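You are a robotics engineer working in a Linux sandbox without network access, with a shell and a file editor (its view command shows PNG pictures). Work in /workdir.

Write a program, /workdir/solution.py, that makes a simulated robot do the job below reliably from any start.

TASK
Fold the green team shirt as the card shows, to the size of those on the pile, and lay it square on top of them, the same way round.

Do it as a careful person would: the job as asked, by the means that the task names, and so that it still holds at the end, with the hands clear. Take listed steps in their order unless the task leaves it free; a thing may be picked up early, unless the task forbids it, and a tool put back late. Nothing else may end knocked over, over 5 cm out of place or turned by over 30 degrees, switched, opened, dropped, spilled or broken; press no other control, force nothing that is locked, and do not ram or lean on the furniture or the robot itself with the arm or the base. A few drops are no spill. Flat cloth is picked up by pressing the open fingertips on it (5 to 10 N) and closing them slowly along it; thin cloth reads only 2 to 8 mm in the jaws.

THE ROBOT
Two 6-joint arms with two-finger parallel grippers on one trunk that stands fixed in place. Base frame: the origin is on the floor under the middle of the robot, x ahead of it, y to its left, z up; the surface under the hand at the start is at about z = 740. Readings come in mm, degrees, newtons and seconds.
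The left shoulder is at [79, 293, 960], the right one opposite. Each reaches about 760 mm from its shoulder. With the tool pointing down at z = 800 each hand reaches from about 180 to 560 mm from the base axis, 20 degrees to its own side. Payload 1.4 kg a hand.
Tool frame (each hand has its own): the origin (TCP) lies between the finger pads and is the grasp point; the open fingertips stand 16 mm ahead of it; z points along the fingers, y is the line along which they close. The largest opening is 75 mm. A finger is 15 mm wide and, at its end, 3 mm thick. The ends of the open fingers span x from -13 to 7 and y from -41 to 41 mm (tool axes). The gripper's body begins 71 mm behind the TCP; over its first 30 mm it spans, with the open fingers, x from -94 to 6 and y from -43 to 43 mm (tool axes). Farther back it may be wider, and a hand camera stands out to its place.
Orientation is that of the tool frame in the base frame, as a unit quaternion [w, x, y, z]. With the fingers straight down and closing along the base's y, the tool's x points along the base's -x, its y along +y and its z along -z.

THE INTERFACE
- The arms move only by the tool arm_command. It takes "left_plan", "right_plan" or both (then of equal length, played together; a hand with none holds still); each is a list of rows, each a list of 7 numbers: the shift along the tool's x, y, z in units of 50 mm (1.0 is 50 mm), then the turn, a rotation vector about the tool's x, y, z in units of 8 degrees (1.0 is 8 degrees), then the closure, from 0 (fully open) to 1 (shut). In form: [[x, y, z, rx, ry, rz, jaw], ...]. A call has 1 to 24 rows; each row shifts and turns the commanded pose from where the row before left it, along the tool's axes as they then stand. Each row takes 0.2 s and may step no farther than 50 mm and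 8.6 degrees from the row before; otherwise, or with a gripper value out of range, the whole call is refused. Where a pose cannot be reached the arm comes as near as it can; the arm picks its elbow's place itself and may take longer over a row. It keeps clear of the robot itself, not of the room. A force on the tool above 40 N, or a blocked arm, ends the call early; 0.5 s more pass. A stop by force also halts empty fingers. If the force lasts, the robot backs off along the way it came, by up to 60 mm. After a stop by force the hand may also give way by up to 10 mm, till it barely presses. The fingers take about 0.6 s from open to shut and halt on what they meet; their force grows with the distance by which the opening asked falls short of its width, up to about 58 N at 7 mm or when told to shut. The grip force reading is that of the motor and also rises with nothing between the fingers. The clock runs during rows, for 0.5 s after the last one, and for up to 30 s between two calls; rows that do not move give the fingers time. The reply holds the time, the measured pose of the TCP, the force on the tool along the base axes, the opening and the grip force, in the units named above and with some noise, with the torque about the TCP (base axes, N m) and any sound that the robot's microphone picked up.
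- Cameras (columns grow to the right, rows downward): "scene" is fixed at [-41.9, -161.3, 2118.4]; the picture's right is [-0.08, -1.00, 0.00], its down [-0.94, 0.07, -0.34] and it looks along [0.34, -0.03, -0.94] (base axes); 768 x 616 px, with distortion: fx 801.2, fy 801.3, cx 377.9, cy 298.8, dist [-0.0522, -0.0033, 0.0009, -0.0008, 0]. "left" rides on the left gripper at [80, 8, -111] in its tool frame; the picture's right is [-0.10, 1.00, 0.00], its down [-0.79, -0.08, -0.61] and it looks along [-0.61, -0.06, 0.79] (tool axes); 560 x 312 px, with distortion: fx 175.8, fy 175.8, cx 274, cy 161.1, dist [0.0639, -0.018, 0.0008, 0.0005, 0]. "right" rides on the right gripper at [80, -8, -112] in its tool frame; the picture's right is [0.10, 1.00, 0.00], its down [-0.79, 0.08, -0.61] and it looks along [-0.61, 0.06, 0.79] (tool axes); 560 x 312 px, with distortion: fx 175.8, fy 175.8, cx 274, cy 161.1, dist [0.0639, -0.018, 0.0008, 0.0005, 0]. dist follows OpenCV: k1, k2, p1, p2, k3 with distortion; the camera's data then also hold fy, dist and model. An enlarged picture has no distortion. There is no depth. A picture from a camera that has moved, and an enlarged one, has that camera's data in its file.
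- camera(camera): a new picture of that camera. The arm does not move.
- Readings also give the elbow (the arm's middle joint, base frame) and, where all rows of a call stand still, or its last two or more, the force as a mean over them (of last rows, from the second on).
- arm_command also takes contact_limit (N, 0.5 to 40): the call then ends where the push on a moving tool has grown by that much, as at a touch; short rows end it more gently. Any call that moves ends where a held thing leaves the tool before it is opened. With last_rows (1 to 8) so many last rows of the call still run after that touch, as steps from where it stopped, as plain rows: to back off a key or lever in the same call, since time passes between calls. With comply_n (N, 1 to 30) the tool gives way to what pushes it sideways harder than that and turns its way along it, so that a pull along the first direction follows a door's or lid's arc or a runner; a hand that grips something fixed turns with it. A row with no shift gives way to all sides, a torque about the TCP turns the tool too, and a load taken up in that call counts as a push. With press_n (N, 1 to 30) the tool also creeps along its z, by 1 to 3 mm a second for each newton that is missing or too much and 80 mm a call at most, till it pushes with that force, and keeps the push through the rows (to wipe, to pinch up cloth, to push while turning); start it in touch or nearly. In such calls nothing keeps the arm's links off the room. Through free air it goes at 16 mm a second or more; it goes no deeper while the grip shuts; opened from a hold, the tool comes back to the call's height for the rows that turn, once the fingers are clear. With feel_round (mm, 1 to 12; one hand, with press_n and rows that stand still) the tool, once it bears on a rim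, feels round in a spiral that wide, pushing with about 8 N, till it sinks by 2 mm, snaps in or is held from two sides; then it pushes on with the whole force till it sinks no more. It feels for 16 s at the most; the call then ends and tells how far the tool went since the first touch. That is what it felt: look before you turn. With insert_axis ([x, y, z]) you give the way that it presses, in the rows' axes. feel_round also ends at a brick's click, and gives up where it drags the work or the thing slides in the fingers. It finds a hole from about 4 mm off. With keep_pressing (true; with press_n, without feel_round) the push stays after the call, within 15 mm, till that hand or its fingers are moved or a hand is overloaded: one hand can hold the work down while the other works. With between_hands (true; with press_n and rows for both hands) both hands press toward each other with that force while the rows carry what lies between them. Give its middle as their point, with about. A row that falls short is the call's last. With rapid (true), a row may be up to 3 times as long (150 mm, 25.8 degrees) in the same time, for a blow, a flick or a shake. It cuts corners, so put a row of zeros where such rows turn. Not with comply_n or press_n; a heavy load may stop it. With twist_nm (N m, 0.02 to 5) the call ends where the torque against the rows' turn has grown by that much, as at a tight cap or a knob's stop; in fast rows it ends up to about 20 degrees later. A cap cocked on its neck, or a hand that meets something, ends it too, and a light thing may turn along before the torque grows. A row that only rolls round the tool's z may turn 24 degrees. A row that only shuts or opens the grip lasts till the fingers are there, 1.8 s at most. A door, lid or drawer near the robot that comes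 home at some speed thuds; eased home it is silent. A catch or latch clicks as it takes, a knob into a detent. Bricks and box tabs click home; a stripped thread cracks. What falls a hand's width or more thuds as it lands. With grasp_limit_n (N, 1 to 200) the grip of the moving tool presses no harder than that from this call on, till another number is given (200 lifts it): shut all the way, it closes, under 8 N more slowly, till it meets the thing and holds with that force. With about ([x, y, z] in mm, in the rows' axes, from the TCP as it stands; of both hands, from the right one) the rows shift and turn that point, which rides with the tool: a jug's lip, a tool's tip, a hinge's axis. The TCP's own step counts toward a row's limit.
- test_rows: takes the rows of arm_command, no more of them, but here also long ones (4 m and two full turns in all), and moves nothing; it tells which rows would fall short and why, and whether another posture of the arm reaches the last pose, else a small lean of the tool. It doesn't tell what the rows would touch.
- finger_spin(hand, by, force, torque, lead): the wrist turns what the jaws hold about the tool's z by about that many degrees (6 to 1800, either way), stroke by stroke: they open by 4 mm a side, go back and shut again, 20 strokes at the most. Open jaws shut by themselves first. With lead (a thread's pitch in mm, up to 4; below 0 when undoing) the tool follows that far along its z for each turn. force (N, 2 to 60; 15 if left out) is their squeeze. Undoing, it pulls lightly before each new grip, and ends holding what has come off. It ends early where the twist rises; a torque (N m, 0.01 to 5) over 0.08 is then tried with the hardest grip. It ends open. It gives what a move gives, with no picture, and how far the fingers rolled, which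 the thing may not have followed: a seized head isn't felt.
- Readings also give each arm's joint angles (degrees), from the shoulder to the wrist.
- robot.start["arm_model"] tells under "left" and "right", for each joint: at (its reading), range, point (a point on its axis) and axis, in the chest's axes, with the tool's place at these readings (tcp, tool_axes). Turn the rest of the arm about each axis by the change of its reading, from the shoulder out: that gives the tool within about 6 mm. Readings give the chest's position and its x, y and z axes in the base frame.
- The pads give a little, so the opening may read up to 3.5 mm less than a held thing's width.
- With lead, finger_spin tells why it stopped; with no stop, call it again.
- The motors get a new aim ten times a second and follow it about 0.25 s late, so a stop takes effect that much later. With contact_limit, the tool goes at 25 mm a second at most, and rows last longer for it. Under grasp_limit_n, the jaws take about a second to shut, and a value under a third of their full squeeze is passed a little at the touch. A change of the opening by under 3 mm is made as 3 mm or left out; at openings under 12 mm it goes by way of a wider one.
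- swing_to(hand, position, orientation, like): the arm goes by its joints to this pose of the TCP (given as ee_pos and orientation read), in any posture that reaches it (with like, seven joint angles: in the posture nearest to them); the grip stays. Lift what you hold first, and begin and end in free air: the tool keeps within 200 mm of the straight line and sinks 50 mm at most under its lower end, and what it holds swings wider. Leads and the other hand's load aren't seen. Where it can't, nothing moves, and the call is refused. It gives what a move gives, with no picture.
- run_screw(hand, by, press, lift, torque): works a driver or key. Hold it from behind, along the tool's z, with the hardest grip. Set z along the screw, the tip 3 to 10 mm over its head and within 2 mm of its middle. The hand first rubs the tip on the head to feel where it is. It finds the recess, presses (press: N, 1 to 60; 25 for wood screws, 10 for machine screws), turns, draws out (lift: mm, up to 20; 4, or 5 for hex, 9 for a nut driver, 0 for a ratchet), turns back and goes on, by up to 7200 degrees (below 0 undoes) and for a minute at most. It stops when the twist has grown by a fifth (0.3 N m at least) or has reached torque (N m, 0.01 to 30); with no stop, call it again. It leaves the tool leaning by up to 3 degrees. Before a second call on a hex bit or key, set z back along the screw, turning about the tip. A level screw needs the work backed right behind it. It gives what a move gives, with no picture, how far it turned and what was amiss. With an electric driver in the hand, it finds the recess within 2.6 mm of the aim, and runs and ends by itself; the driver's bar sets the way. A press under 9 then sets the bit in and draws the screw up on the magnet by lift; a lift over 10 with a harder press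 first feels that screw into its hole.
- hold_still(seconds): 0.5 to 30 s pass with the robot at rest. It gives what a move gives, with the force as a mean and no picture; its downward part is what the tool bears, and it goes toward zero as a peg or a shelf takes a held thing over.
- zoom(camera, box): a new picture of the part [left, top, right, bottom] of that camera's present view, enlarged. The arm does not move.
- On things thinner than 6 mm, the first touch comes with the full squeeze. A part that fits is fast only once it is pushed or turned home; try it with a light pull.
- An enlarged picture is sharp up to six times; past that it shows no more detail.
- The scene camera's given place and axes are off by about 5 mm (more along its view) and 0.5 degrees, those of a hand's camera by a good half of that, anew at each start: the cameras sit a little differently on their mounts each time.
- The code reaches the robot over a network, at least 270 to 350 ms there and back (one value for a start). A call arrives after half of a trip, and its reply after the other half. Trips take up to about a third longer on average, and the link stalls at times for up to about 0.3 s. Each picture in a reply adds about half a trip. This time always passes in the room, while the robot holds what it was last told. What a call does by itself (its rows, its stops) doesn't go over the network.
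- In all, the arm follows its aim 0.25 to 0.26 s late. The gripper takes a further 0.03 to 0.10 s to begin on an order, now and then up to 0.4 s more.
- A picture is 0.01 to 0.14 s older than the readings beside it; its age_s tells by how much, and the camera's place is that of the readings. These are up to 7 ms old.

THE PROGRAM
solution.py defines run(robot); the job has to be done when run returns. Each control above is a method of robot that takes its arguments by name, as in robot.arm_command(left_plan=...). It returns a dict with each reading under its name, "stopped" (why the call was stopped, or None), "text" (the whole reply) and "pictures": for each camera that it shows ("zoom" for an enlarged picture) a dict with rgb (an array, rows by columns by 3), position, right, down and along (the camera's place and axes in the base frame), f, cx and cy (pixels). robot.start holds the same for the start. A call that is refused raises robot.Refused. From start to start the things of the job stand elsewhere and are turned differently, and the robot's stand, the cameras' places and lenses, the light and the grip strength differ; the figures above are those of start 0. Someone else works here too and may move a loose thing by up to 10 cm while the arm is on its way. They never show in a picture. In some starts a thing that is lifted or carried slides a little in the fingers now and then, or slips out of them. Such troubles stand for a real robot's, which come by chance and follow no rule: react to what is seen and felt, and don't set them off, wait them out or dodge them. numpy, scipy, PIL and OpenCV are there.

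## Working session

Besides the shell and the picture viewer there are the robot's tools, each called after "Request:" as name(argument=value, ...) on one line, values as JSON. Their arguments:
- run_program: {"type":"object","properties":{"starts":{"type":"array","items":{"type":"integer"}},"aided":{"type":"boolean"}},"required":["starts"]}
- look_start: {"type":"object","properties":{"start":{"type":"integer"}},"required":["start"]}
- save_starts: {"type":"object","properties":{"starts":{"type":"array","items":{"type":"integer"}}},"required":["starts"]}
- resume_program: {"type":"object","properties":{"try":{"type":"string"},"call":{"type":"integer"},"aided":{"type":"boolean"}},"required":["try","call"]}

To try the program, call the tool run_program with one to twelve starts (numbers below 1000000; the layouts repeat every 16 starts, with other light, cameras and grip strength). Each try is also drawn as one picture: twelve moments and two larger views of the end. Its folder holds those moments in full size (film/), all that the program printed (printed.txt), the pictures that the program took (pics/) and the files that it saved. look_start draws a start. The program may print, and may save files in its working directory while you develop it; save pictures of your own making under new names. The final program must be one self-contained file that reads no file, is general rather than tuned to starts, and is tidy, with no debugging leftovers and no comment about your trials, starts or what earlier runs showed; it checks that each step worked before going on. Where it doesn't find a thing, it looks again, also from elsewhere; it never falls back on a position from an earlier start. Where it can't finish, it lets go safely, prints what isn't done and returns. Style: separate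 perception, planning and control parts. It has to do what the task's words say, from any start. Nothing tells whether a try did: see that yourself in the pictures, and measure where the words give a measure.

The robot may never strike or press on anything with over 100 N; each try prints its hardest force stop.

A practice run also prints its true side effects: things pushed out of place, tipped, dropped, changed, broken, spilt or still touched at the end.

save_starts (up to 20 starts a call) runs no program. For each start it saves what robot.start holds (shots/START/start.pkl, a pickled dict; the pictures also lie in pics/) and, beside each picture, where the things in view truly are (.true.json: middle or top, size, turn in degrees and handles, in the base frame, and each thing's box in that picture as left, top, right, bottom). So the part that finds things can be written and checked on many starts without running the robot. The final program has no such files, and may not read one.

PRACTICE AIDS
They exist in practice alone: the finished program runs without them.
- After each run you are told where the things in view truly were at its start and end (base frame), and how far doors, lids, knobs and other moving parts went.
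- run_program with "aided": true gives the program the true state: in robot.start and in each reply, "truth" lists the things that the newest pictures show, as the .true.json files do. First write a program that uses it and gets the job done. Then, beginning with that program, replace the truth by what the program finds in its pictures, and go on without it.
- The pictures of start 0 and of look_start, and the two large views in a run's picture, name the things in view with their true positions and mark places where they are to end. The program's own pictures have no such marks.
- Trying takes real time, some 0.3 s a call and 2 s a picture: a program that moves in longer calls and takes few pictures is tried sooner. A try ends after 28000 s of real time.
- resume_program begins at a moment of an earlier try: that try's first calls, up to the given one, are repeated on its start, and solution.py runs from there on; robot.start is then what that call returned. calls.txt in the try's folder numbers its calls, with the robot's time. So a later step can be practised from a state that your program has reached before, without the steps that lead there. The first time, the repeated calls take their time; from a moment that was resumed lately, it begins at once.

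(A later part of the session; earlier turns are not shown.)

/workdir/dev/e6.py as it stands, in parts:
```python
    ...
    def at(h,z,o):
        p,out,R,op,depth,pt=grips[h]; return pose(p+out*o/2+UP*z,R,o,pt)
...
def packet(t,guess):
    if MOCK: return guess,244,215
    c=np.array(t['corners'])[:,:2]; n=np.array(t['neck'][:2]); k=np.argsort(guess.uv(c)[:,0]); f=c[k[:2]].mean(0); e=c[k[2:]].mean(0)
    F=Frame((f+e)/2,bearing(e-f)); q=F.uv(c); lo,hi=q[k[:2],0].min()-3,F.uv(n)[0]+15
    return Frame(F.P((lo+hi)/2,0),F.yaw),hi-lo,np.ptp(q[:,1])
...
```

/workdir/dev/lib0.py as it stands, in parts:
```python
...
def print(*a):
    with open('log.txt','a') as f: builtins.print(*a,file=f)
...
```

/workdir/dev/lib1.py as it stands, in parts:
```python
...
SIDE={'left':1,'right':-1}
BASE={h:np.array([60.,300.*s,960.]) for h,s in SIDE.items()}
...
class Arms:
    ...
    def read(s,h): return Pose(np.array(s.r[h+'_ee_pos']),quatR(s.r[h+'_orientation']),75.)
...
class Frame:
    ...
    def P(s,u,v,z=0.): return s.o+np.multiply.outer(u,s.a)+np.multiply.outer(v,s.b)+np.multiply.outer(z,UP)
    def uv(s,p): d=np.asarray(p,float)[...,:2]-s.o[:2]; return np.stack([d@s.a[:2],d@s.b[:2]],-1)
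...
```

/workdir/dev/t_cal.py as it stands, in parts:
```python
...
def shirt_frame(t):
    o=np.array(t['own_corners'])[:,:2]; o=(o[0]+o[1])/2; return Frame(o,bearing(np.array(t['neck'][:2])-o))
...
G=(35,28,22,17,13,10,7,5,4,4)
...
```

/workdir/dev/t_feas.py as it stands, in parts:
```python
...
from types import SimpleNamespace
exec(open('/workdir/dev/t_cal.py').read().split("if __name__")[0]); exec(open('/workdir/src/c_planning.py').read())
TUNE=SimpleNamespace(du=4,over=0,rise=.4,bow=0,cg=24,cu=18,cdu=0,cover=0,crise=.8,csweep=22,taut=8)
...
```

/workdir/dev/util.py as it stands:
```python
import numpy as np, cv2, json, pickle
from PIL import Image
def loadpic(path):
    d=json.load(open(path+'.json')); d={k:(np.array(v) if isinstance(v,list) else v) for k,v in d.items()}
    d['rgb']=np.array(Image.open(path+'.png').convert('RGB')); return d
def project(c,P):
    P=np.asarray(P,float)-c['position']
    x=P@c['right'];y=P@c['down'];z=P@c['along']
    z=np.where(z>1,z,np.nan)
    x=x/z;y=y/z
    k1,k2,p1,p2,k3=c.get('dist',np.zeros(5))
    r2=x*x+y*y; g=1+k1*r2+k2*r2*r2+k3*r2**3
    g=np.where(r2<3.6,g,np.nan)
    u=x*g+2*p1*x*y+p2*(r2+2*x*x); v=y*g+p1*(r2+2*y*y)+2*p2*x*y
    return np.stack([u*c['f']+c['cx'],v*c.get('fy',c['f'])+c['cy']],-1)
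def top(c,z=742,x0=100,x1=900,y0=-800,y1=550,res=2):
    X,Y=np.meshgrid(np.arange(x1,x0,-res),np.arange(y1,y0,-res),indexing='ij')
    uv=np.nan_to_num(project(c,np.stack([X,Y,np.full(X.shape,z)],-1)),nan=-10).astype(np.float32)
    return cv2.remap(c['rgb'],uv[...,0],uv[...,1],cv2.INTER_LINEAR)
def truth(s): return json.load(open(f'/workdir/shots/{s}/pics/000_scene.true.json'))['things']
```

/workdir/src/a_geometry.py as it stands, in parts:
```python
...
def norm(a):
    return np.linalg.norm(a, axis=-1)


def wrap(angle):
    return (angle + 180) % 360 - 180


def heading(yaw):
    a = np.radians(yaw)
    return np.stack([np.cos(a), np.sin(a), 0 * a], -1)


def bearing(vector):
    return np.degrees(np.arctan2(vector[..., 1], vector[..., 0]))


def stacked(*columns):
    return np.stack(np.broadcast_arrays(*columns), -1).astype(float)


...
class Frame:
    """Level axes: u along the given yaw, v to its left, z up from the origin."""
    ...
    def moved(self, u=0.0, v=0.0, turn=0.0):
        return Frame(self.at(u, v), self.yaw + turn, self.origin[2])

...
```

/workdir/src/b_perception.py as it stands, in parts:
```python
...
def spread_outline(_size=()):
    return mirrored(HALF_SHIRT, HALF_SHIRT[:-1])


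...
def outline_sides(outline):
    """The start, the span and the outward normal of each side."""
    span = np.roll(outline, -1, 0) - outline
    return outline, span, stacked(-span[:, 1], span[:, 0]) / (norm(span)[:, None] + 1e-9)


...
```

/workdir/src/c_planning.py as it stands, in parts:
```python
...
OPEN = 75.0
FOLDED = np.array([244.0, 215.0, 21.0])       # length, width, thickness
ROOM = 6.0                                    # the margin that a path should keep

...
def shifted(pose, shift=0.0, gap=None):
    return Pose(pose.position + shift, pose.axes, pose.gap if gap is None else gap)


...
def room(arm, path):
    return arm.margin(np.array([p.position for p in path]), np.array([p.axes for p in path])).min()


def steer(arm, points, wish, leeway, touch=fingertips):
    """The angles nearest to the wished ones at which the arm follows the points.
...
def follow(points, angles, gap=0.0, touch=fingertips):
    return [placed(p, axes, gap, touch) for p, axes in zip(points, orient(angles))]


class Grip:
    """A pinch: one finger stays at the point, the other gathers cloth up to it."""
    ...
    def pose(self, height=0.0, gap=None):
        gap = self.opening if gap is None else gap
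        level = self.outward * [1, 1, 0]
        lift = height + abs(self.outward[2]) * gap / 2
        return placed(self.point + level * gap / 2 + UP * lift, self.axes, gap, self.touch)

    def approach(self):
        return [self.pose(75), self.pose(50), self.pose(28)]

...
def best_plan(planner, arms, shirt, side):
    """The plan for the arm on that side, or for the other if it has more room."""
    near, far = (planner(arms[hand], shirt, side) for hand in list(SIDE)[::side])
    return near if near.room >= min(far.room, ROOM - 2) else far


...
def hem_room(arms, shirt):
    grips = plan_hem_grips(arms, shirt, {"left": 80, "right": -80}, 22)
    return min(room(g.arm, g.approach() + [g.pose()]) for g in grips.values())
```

```bash
cd /workdir; cat >> src/c_planning.py <<'E'


def plan_slide(arms, shirt, shift):
    """Draw the spread shirt along by a fingertip near its leading edge."""
    way = shift / norm(shift)
    start, span, _ = outline_sides(spread_outline())
    rim = np.linspace(start, start + span, 30).reshape(-1, 2) - SHIRT_MIDDLE
    lead = rim[np.argmax(rim @ way / norm(rim))] * 0.85 + SHIRT_MIDDLE
    points = shirt.at(*np.linspace(lead, lead + shift, int(norm(shift) / 12) + 3).T)
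    plans = []
    for arm in arms.values():
        yaw = bearing(points[0] - BASE[arm.hand])
        angles = max((steer(arm, p, (yaw, 5, 0), [(1, 0), (4, 12), (1, 0)])[0] for p in points[[0, -1]]),
                     key=lambda a: abs(a[1] - 5))
        path = follow(points, [angles] * len(points))
        plans.append((min(room(arm, path + [shifted(path[0], 70 * UP)]), ROOM) - abs(angles[1]) / 20, arm, path))
    return max(plans, key=lambda plan: plan[0])[1:]


def working_room(arms, shirt):
    """The least room that any pinch on the spread shirt would leave."""
    least = hem_room(arms, shirt) - 8
    for planner in (plan_sleeve, plan_corner):
        for side in (-1, 1):
            if least > -4:
                least = min(least, best_plan(planner, arms, shirt, side).room)
    return least


def choose_shift(arms, shirt):
    """The shortest slide (u, v) that brings the whole shirt within easy reach."""
    if working_room(arms, shirt) >= 2:
        return np.zeros(2)
    best = np.array([250.0, np.clip(shirt.origin[1], -60, 200)])
    shifts = [shirt.uv(best + [x, y]) for x in (0, 12, -10) for y in (0, -25, 25)]
    rooms = [min(working_room(arms, shirt.moved(*s)), 3) - abs(s[1]) / 25 for s in shifts]
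    return shifts[np.argmax(rooms)]


SPIN_GAIN = 0.73


def plan_spin(arm, packet, goal):
    """Turn and shift the packet under the open fingertips; it lags the turn."""
    turn = wrap(goal.yaw - packet.yaw + 60) - 60
    turn = np.clip(turn / SPIN_GAIN, -200, 200)
    rows = int(max(abs(turn) / 8, norm(goal.origin - packet.origin) / 20)) + 3
    points = np.linspace(packet.at(0, 0, 8), goal.at(0, 0, 8), rows)
    yaws = bearing(points - BASE[arm.hand]).mean() + turn * np.linspace(-0.5, 0.5, rows)
    angles = steer(arm, points, stacked(yaws, 13, 0), [(1, 0), (3, 6), (3, 2)])
    return follow(points, angles, OPEN)


def clamp_angles(facing, sense, tip=0.0):
    """Blades level along an edge that faces that way; sense picks their direction."""
    return stacked(facing + 90 * sense, TUNE.lean, -sense * tip)


def plan_clamp(arm, packet, length, sense):
    """Take the packet's fold between the long edges of the fingers."""
    point = packet.at(TUNE.bite - length / 2, 0, TUNE.clampz)
    opening = TUNE.bite + 22
    angles, = steer(arm, point - packet.u * opening / 2, clamp_angles(packet.yaw + 180, sense),
                    [(3, 2), (1, 0), (3, 2)], blades)
    return Grip(arm, point, -packet.u, angles, opening, blades)


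def clamp_room(arm, packet, length, sense):
    grip = plan_clamp(arm, packet, length, sense)
    return room(arm, grip.approach() + [grip.pose()])


def choose_turning_place(arm, packet, pile, sense):
    """Where to leave the packet: fold away from the arm, clear of pile and edge."""
    corners = np.array([[1, 1], [1, -1], [-1, 1], [-1, -1]]) * FOLDED[:2] / 2
    best = (np.inf, None)
    for x in range(335, 440, 15):
        for y in range(-100, 110, 15):
            for skew in (0, 8):
                goal = Frame((x, y), bearing(np.array([x, y, 0]) - BASE[arm.hand]) + 180 + skew * sense)
                gap = (abs(pile.uv(goal.at(*corners.T))) - FOLDED[:2] / 2).max(1).min()
                cost = norm(goal.origin - packet.origin) + 8 * max(45 - gap, 0)
                if cost < best[0]:
                    near = [goal.moved(-15, 0, t) for t in (-10, 10)]
                    cost += 20 * max(ROOM - min(clamp_room(arm, f, FOLDED[0], sense) for f in near), 0)
                    best = min(best, (cost, goal), key=lambda b: b[0])
    return best[1]


def plan_lift(grip, packet, length, sense):
    """Peel the packet off the table from its fold, till it hangs free."""
    top = packet.at(length / 2 - 40, 0, length - TUNE.bite + 25)
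    angle = np.linspace(0, np.pi / 2, 13)[:, None]
    span = top - grip.point
    points = grip.point + 8 * UP + span * ([1, 1, 0] * (1 - np.cos(angle)) + UP * np.sin(angle))
    wish = clamp_angles(packet.yaw + 180, sense)
    return follow(points, steer(grip.arm, points, wish, [(3, 5), (1, 0), (6, 4)], blades), 0, blades)


def lay_points(pile, length):
    """Down behind the pile, then forward over it so that the collar trails."""
    hang, share = length - TUNE.bite + 5, np.linspace(0, 1, 17)
    far, near = FOLDED[0] / 2 + 25, TUNE.stop - FOLDED[0] / 2
    low = TUNE.z1 + (hang - 35 - TUNE.z1) * (1 - np.minimum(share / 0.9, 1) ** TUNE.ex)
    return (pile.at(np.r_[far, far, far + (near - far) * share], 0, np.r_[hang + 25, hang - 5, low]),
            np.r_[0, 0, share] * TUNE.tip)


def plan_lay(arm, start, facing, pile, length, sense):
    """Carry the hanging packet round to the pile and lay it on; also the room left."""
    lay, tip = lay_points(pile, length)
    base, share = BASE[arm.hand], np.r_[0, 0, (1 - np.cos(np.linspace(0, np.pi, 17)[:-1])) / 2]
    ends = np.array([start, lay[0]]) - base
    carry = base + heading(np.interp(share, [0, 1], bearing(ends))) * np.interp(share, [0, 1], norm(ends[:, :2]))[:, None]
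    carry[:, 2] = np.interp(np.arange(len(share)), [0, 4], [start[2], lay[0, 2]])
    facings = facing + wrap(pile.yaw - facing) * np.r_[share, np.ones(len(lay))]
    points = np.r_[carry, lay]
    angles = steer(arm, points, clamp_angles(facings, sense, np.r_[0 * share, tip]),
                   [(3, 5), (1, 0), (6, 12)], blades)
    path = follow(points, angles, 0, blades)
    wish = clamp_angles(pile.yaw, sense, TUNE.tip)
    return path[:len(carry) + 1], path[len(carry) + 1:], room(arm, path) - 0.05 * abs(wrap(angles[-8:] - wish)).mean(0) @ [4, 0, 1]
E
python - <<'E'
s=open('/workdir/src/c_planning.py').read()
s=s.replace("ROOM = 6.0 ","SHIRT_MIDDLE = np.array([255.0, 0.0])\nROOM = 8.0 ")
open('/workdir/src/c_planning.py','w').write(s)
E
cat > dev/tune.py <<'E'
from types import SimpleNamespace
TUNE=SimpleNamespace(du=4,over=0,rise=.4,bow=0,cg=24,cu=18,cdu=0,cover=0,crise=.8,csweep=22,taut=8,corner=True,
  lean=-41,bite=34,clampz=6,stop=35,z1=20,ex=1.4,tip=15,cforce=7,force=5,H=270,uend=470,hsweep=30,hz1=32,spinforce=5,upto=99)
E
cat > dev/t_feas2.py <<'E'
import sys,time; sys.path.insert(0,'/workdir/dev')
from util import truth
exec(open('/workdir/dev/t_cal.py').read().split("if __name__")[0]); exec(open('/workdir/src/c_planning.py').read()); exec(open('/workdir/dev/tune.py').read())
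arms={h:Arm(h) for h in SIDE}; arm=arms['right']
def ang(p):
    e=Rotation.from_matrix(p.axes*[-1,1,-1]).as_euler('ZXY',degrees=True); return np.round([e[0],-e[2],e[1]]).astype(int).tolist()
for k in range(16):
    F=shirt_frame(truth(k)[0]); t0=time.time(); t=max([x for x in truth(k) if 'folded' in x['name']],key=lambda x:x['centre'][2]); P=Frame(t['centre'],t['yaw']+90,802)
    s=choose_shift(arms,F); o=''
    if s.any(): a,p=plan_slide(arms,F,s); o='%s %s %.0f'%(a.hand,ang(p[0]),room(a,p))
    F=F.moved(*s); K=F.moved(225); print(k,s,o,'t %.1f'%(time.time()-t0))
    for sense in (1,-1):
        t0=time.time(); G=choose_turning_place(arm,K,P,sense); t1=time.time(); sp=plan_spin(arm,K,G); g=plan_clamp(arm,G,244,sense); L=plan_lift(g,G,244,sense)
        c,l,r=plan_lay(arm,G.at(82,0,245),G.yaw+180,P,244,sense)
        print('   %2d'%sense,K,'->',G,'spin %.0f lift %.0f lay %.0f/%.0f/%.0f'%(room(arm,sp),room(arm,L),r,room(arm,c),room(arm,l)),[ (a[0]-round(P.yaw+90*sense),-sense*a[2]) for a in map(ang,(l[0],l[6],l[11],l[-1]))],'t %.1f %.1f'%(t1-t0,time.time()-t1))
E
python dev/t_feas2.py
```

```text
0 [0. 0.]  t 0.0
    1 x 464, y 65, turned 0.4 -> x 335, y -10, turned -125.5 spin 11 lift 17 lay 9/9/10 [(0, 18), (0, 5), (0, 9), (0, 15)] t 0.2 0.0
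   -1 x 464, y 65, turned 0.4 -> x 335, y -10, turned -141.5 spin 10 lift 17 lay 8/8/9 [(0, 6), (0, 5), (0, 9), (0, 15)] t 0.2 0.0
1 [0. 0.]  t 0.0
    1 x 483, y 132, turned -1.0 -> x 335, y -10, turned -125.5 spin -27 lift 17 lay 8/8/9 [(9, 18), (0, 5), (0, 9), (0, 15)] t 0.2 0.0
   -1 x 483, y 132, turned -1.0 -> x 335, y -10, turned -141.5 spin -28 lift 17 lay 8/8/8 [(-6, 30), (0, 11), (0, 9), (0, 15)] t 0.2 0.0
2 [45.3  4.3] right [24, 49, 0] 9 t 0.3
    1 x 464, y -34, turned -5.5 -> x 395, y -85, turned -139.3 spin 25 lift 17 lay -2/8/3 [(-15, 6), (-15, 41), (-12, 57), (-15, 57)] t 0.1 0.0
   -1 x 464, y -34, turned -5.5 -> x 395, y -85, turned -155.3 spin 19 lift 17 lay 4/8/8 [(-15, 54), (-15, 47), (-15, 33), (-12, 27)] t 0.1 0.0
3 [0. 0.]  t 0.0
    1 x 463, y 68, turned 3.3 -> x 365, y -40, turned -131.6 spin 10 lift 17 lay 8/8/9 [(6, 30), (0, 11), (0, 9), (0, 15)] t 0.2 0.0
   -1 x 463, y 68, turned 3.3 -> x 365, y -40, turned -147.6 spin 8 lift 17 lay 8/8/9 [(-6, 36), (-3, 11), (0, 9), (0, 15)] t 0.2 0.0
4 [25.9 -5.4] left [-21, 53, 0] 13 t 0.4
    1 x 470, y 56, turned 11.9 -> x 365, y -40, turned -131.6 spin 11 lift 17 lay 8/8/8 [(6, 12), (0, 5), (0, 9), (0, 15)] t 0.2 0.0
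   -1 x 470, y 56, turned 11.9 -> x 365, y -40, turned -147.6 spin 10 lift 17 lay 8/8/8 [(-3, 12), (0, 5), (0, 9), (0, 15)] t 0.2 0.0
5 [43.9 -3.4] left [-15, 41, 0] 12 t 0.4
    1 x 464, y 142, turned 4.4 -> x 335, y 5, turned -124.0 spin -25 lift 17 lay 9/9/9 [(3, 12), (0, 5), (0, 9), (0, 15)] t 0.2 0.0
   -1 x 464, y 142, turned 4.4 -> x 335, y 5, turned -140.0 spin -23 lift 17 lay 8/8/8 [(0, 6), (0, 5), (0, 9), (3, 3)] t 0.2 0.0
6 [0. 0.]  t 0.0
    1 x 448, y 35, turned -5.6 -> x 365, y -40, turned -131.6 spin 14 lift 17 lay 8/8/8 [(3, 6), (0, 5), (0, 9), (-3, 15)] t 0.2 0.0
   -1 x 448, y 35, turned -5.6 -> x 365, y -40, turned -147.6 spin 13 lift 17 lay 8/8/8 [(-12, 30), (-3, 23), (0, 9), (0, 15)] t 0.2 0.0
7 [59.9 -2. ] left [-17, 45, 0] 9 t 0.4
    1 x 483, y 159, turned -10.6 -> x 335, y 5, turned -124.0 spin -32 lift 17 lay 8/8/8 [(3, 18), (0, 5), (0, 9), (0, 15)] t 0.2 0.0
   -1 x 483, y 159, turned -10.6 -> x 335, y 5, turned -140.0 spin -42 lift 17 lay 8/10/9 [(0, 0), (0, 5), (0, 9), (6, 3)] t 0.2 0.1
8 [0. 0.]  t 0.0
    1 x 505, y 69, turned 3.2 -> x 335, y -40, turned -136.6 spin -10 lift 9 lay 8/8/8 [(9, 24), (3, 11), (0, 9), (0, 15)] t 0.2 0.0
   -1 x 505, y 69, turned 3.2 -> x 350, y -25, turned -144.5 spin -7 lift 17 lay 9/9/9 [(0, 18), (0, 5), (0, 9), (0, 15)] t 0.2 0.0
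9 [0. 0.]  t 0.0
    1 x 506, y 162, turned -11.3 -> x 335, y -10, turned -125.5 spin -44 lift 17 lay 8/8/9 [(3, 12), (0, 5), (0, 9), (0, 15)] t 0.2 0.0
   -1 x 506, y 162, turned -11.3 -> x 335, y -10, turned -141.5 spin -53 lift 17 lay 8/8/8 [(-3, 24), (-3, 5), (0, 9), (0, 15)] t 0.2 0.0
10 [0. 0.]  t 0.0
    1 x 485, y 55, turned 14.9 -> x 350, y -25, turned -128.5 spin 8 lift 17 lay 8/8/9 [(0, 6), (0, 5), (0, 9), (0, 15)] t 0.2 0.0
   -1 x 485, y 55, turned 14.9 -> x 365, y -40, turned -147.6 spin 8 lift 17 lay 8/8/9 [(-3, 18), (0, 5), (0, 9), (0, 15)] t 0.2 0.1
11 [40.   5.7] right [24, 53, 0] 16 t 0.4
    1 x 465, y -61, turned -0.3 -> x 410, y -100, turned -142.3 spin 22 lift 17 lay -1/8/4 [(-15, 54), (-9, 65), (-9, 69), (12, 81)] t 0.1 0.0
   -1 x 465, y -61, turned -0.3 -> x 410, y -100, turned -158.3 spin 19 lift 17 lay -27/-23/-14 [(-15, 72), (-15, 53), (-15, 39), (-15, 33)] t 0.1 0.0
12 [0. 0.]  t 0.0
    1 x 497, y 19, turned 0.9 -> x 335, y -10, turned -125.5 spin 9 lift 17 lay 8/9/9 [(0, 12), (0, 5), (0, 9), (0, 15)] t 0.2 0.0
   -1 x 497, y 19, turned 0.9 -> x 350, y -25, turned -144.5 spin 12 lift 17 lay 8/8/8 [(-3, 12), (0, 5), (0, 9), (0, 15)] t 0.2 0.0
13 [ 9.5 -1. ] left [-22, 49, 0] 13 t 0.4
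    1 x 464, y 49, turned 5.9 -> x 365, y -40, turned -131.6 spin 8 lift 17 lay 8/8/9 [(0, 12), (0, 5), (0, 9), (0, 15)] t 0.2 0.0
   -1 x 464, y 49, turned 5.9 -> x 365, y -40, turned -147.6 spin 8 lift 17 lay 8/8/9 [(0, 12), (0, 5), (0, 9), (6, -3)] t 0.2 0.0
14 [-11.4   1.8] left [-28, 5, 0] 13 t 0.4
    1 x 484, y 162, turned 8.9 -> x 335, y -100, turned -144.0 spin -43 lift 9 lay 8/8/8 [(3, 30), (3, 11), (0, 9), (0, 15)] t 0.1 0.0
   -1 x 484, y 162, turned 8.9 -> x 335, y -85, turned -150.0 spin -43 lift 17 lay 8/9/9 [(-3, 18), (0, 5), (0, 9), (0, 15)] t 0.1 0.0
15 [39.  -0.4] left [-25, 49, 0] 7 t 0.4
    1 x 465, y 25, turned 0.5 -> x 365, y -40, turned -131.6 spin 10 lift 17 lay 5/8/7 [(-3, 0), (-6, 5), (-9, 9), (-15, 27)] t 0.2 0.0
   -1 x 465, y 25, turned 0.5 -> x 365, y -40, turned -147.6 spin 9 lift 17 lay 8/8/8 [(-12, 30), (-9, 23), (0, 15), (0, 15)] t 0.2 0.0
```

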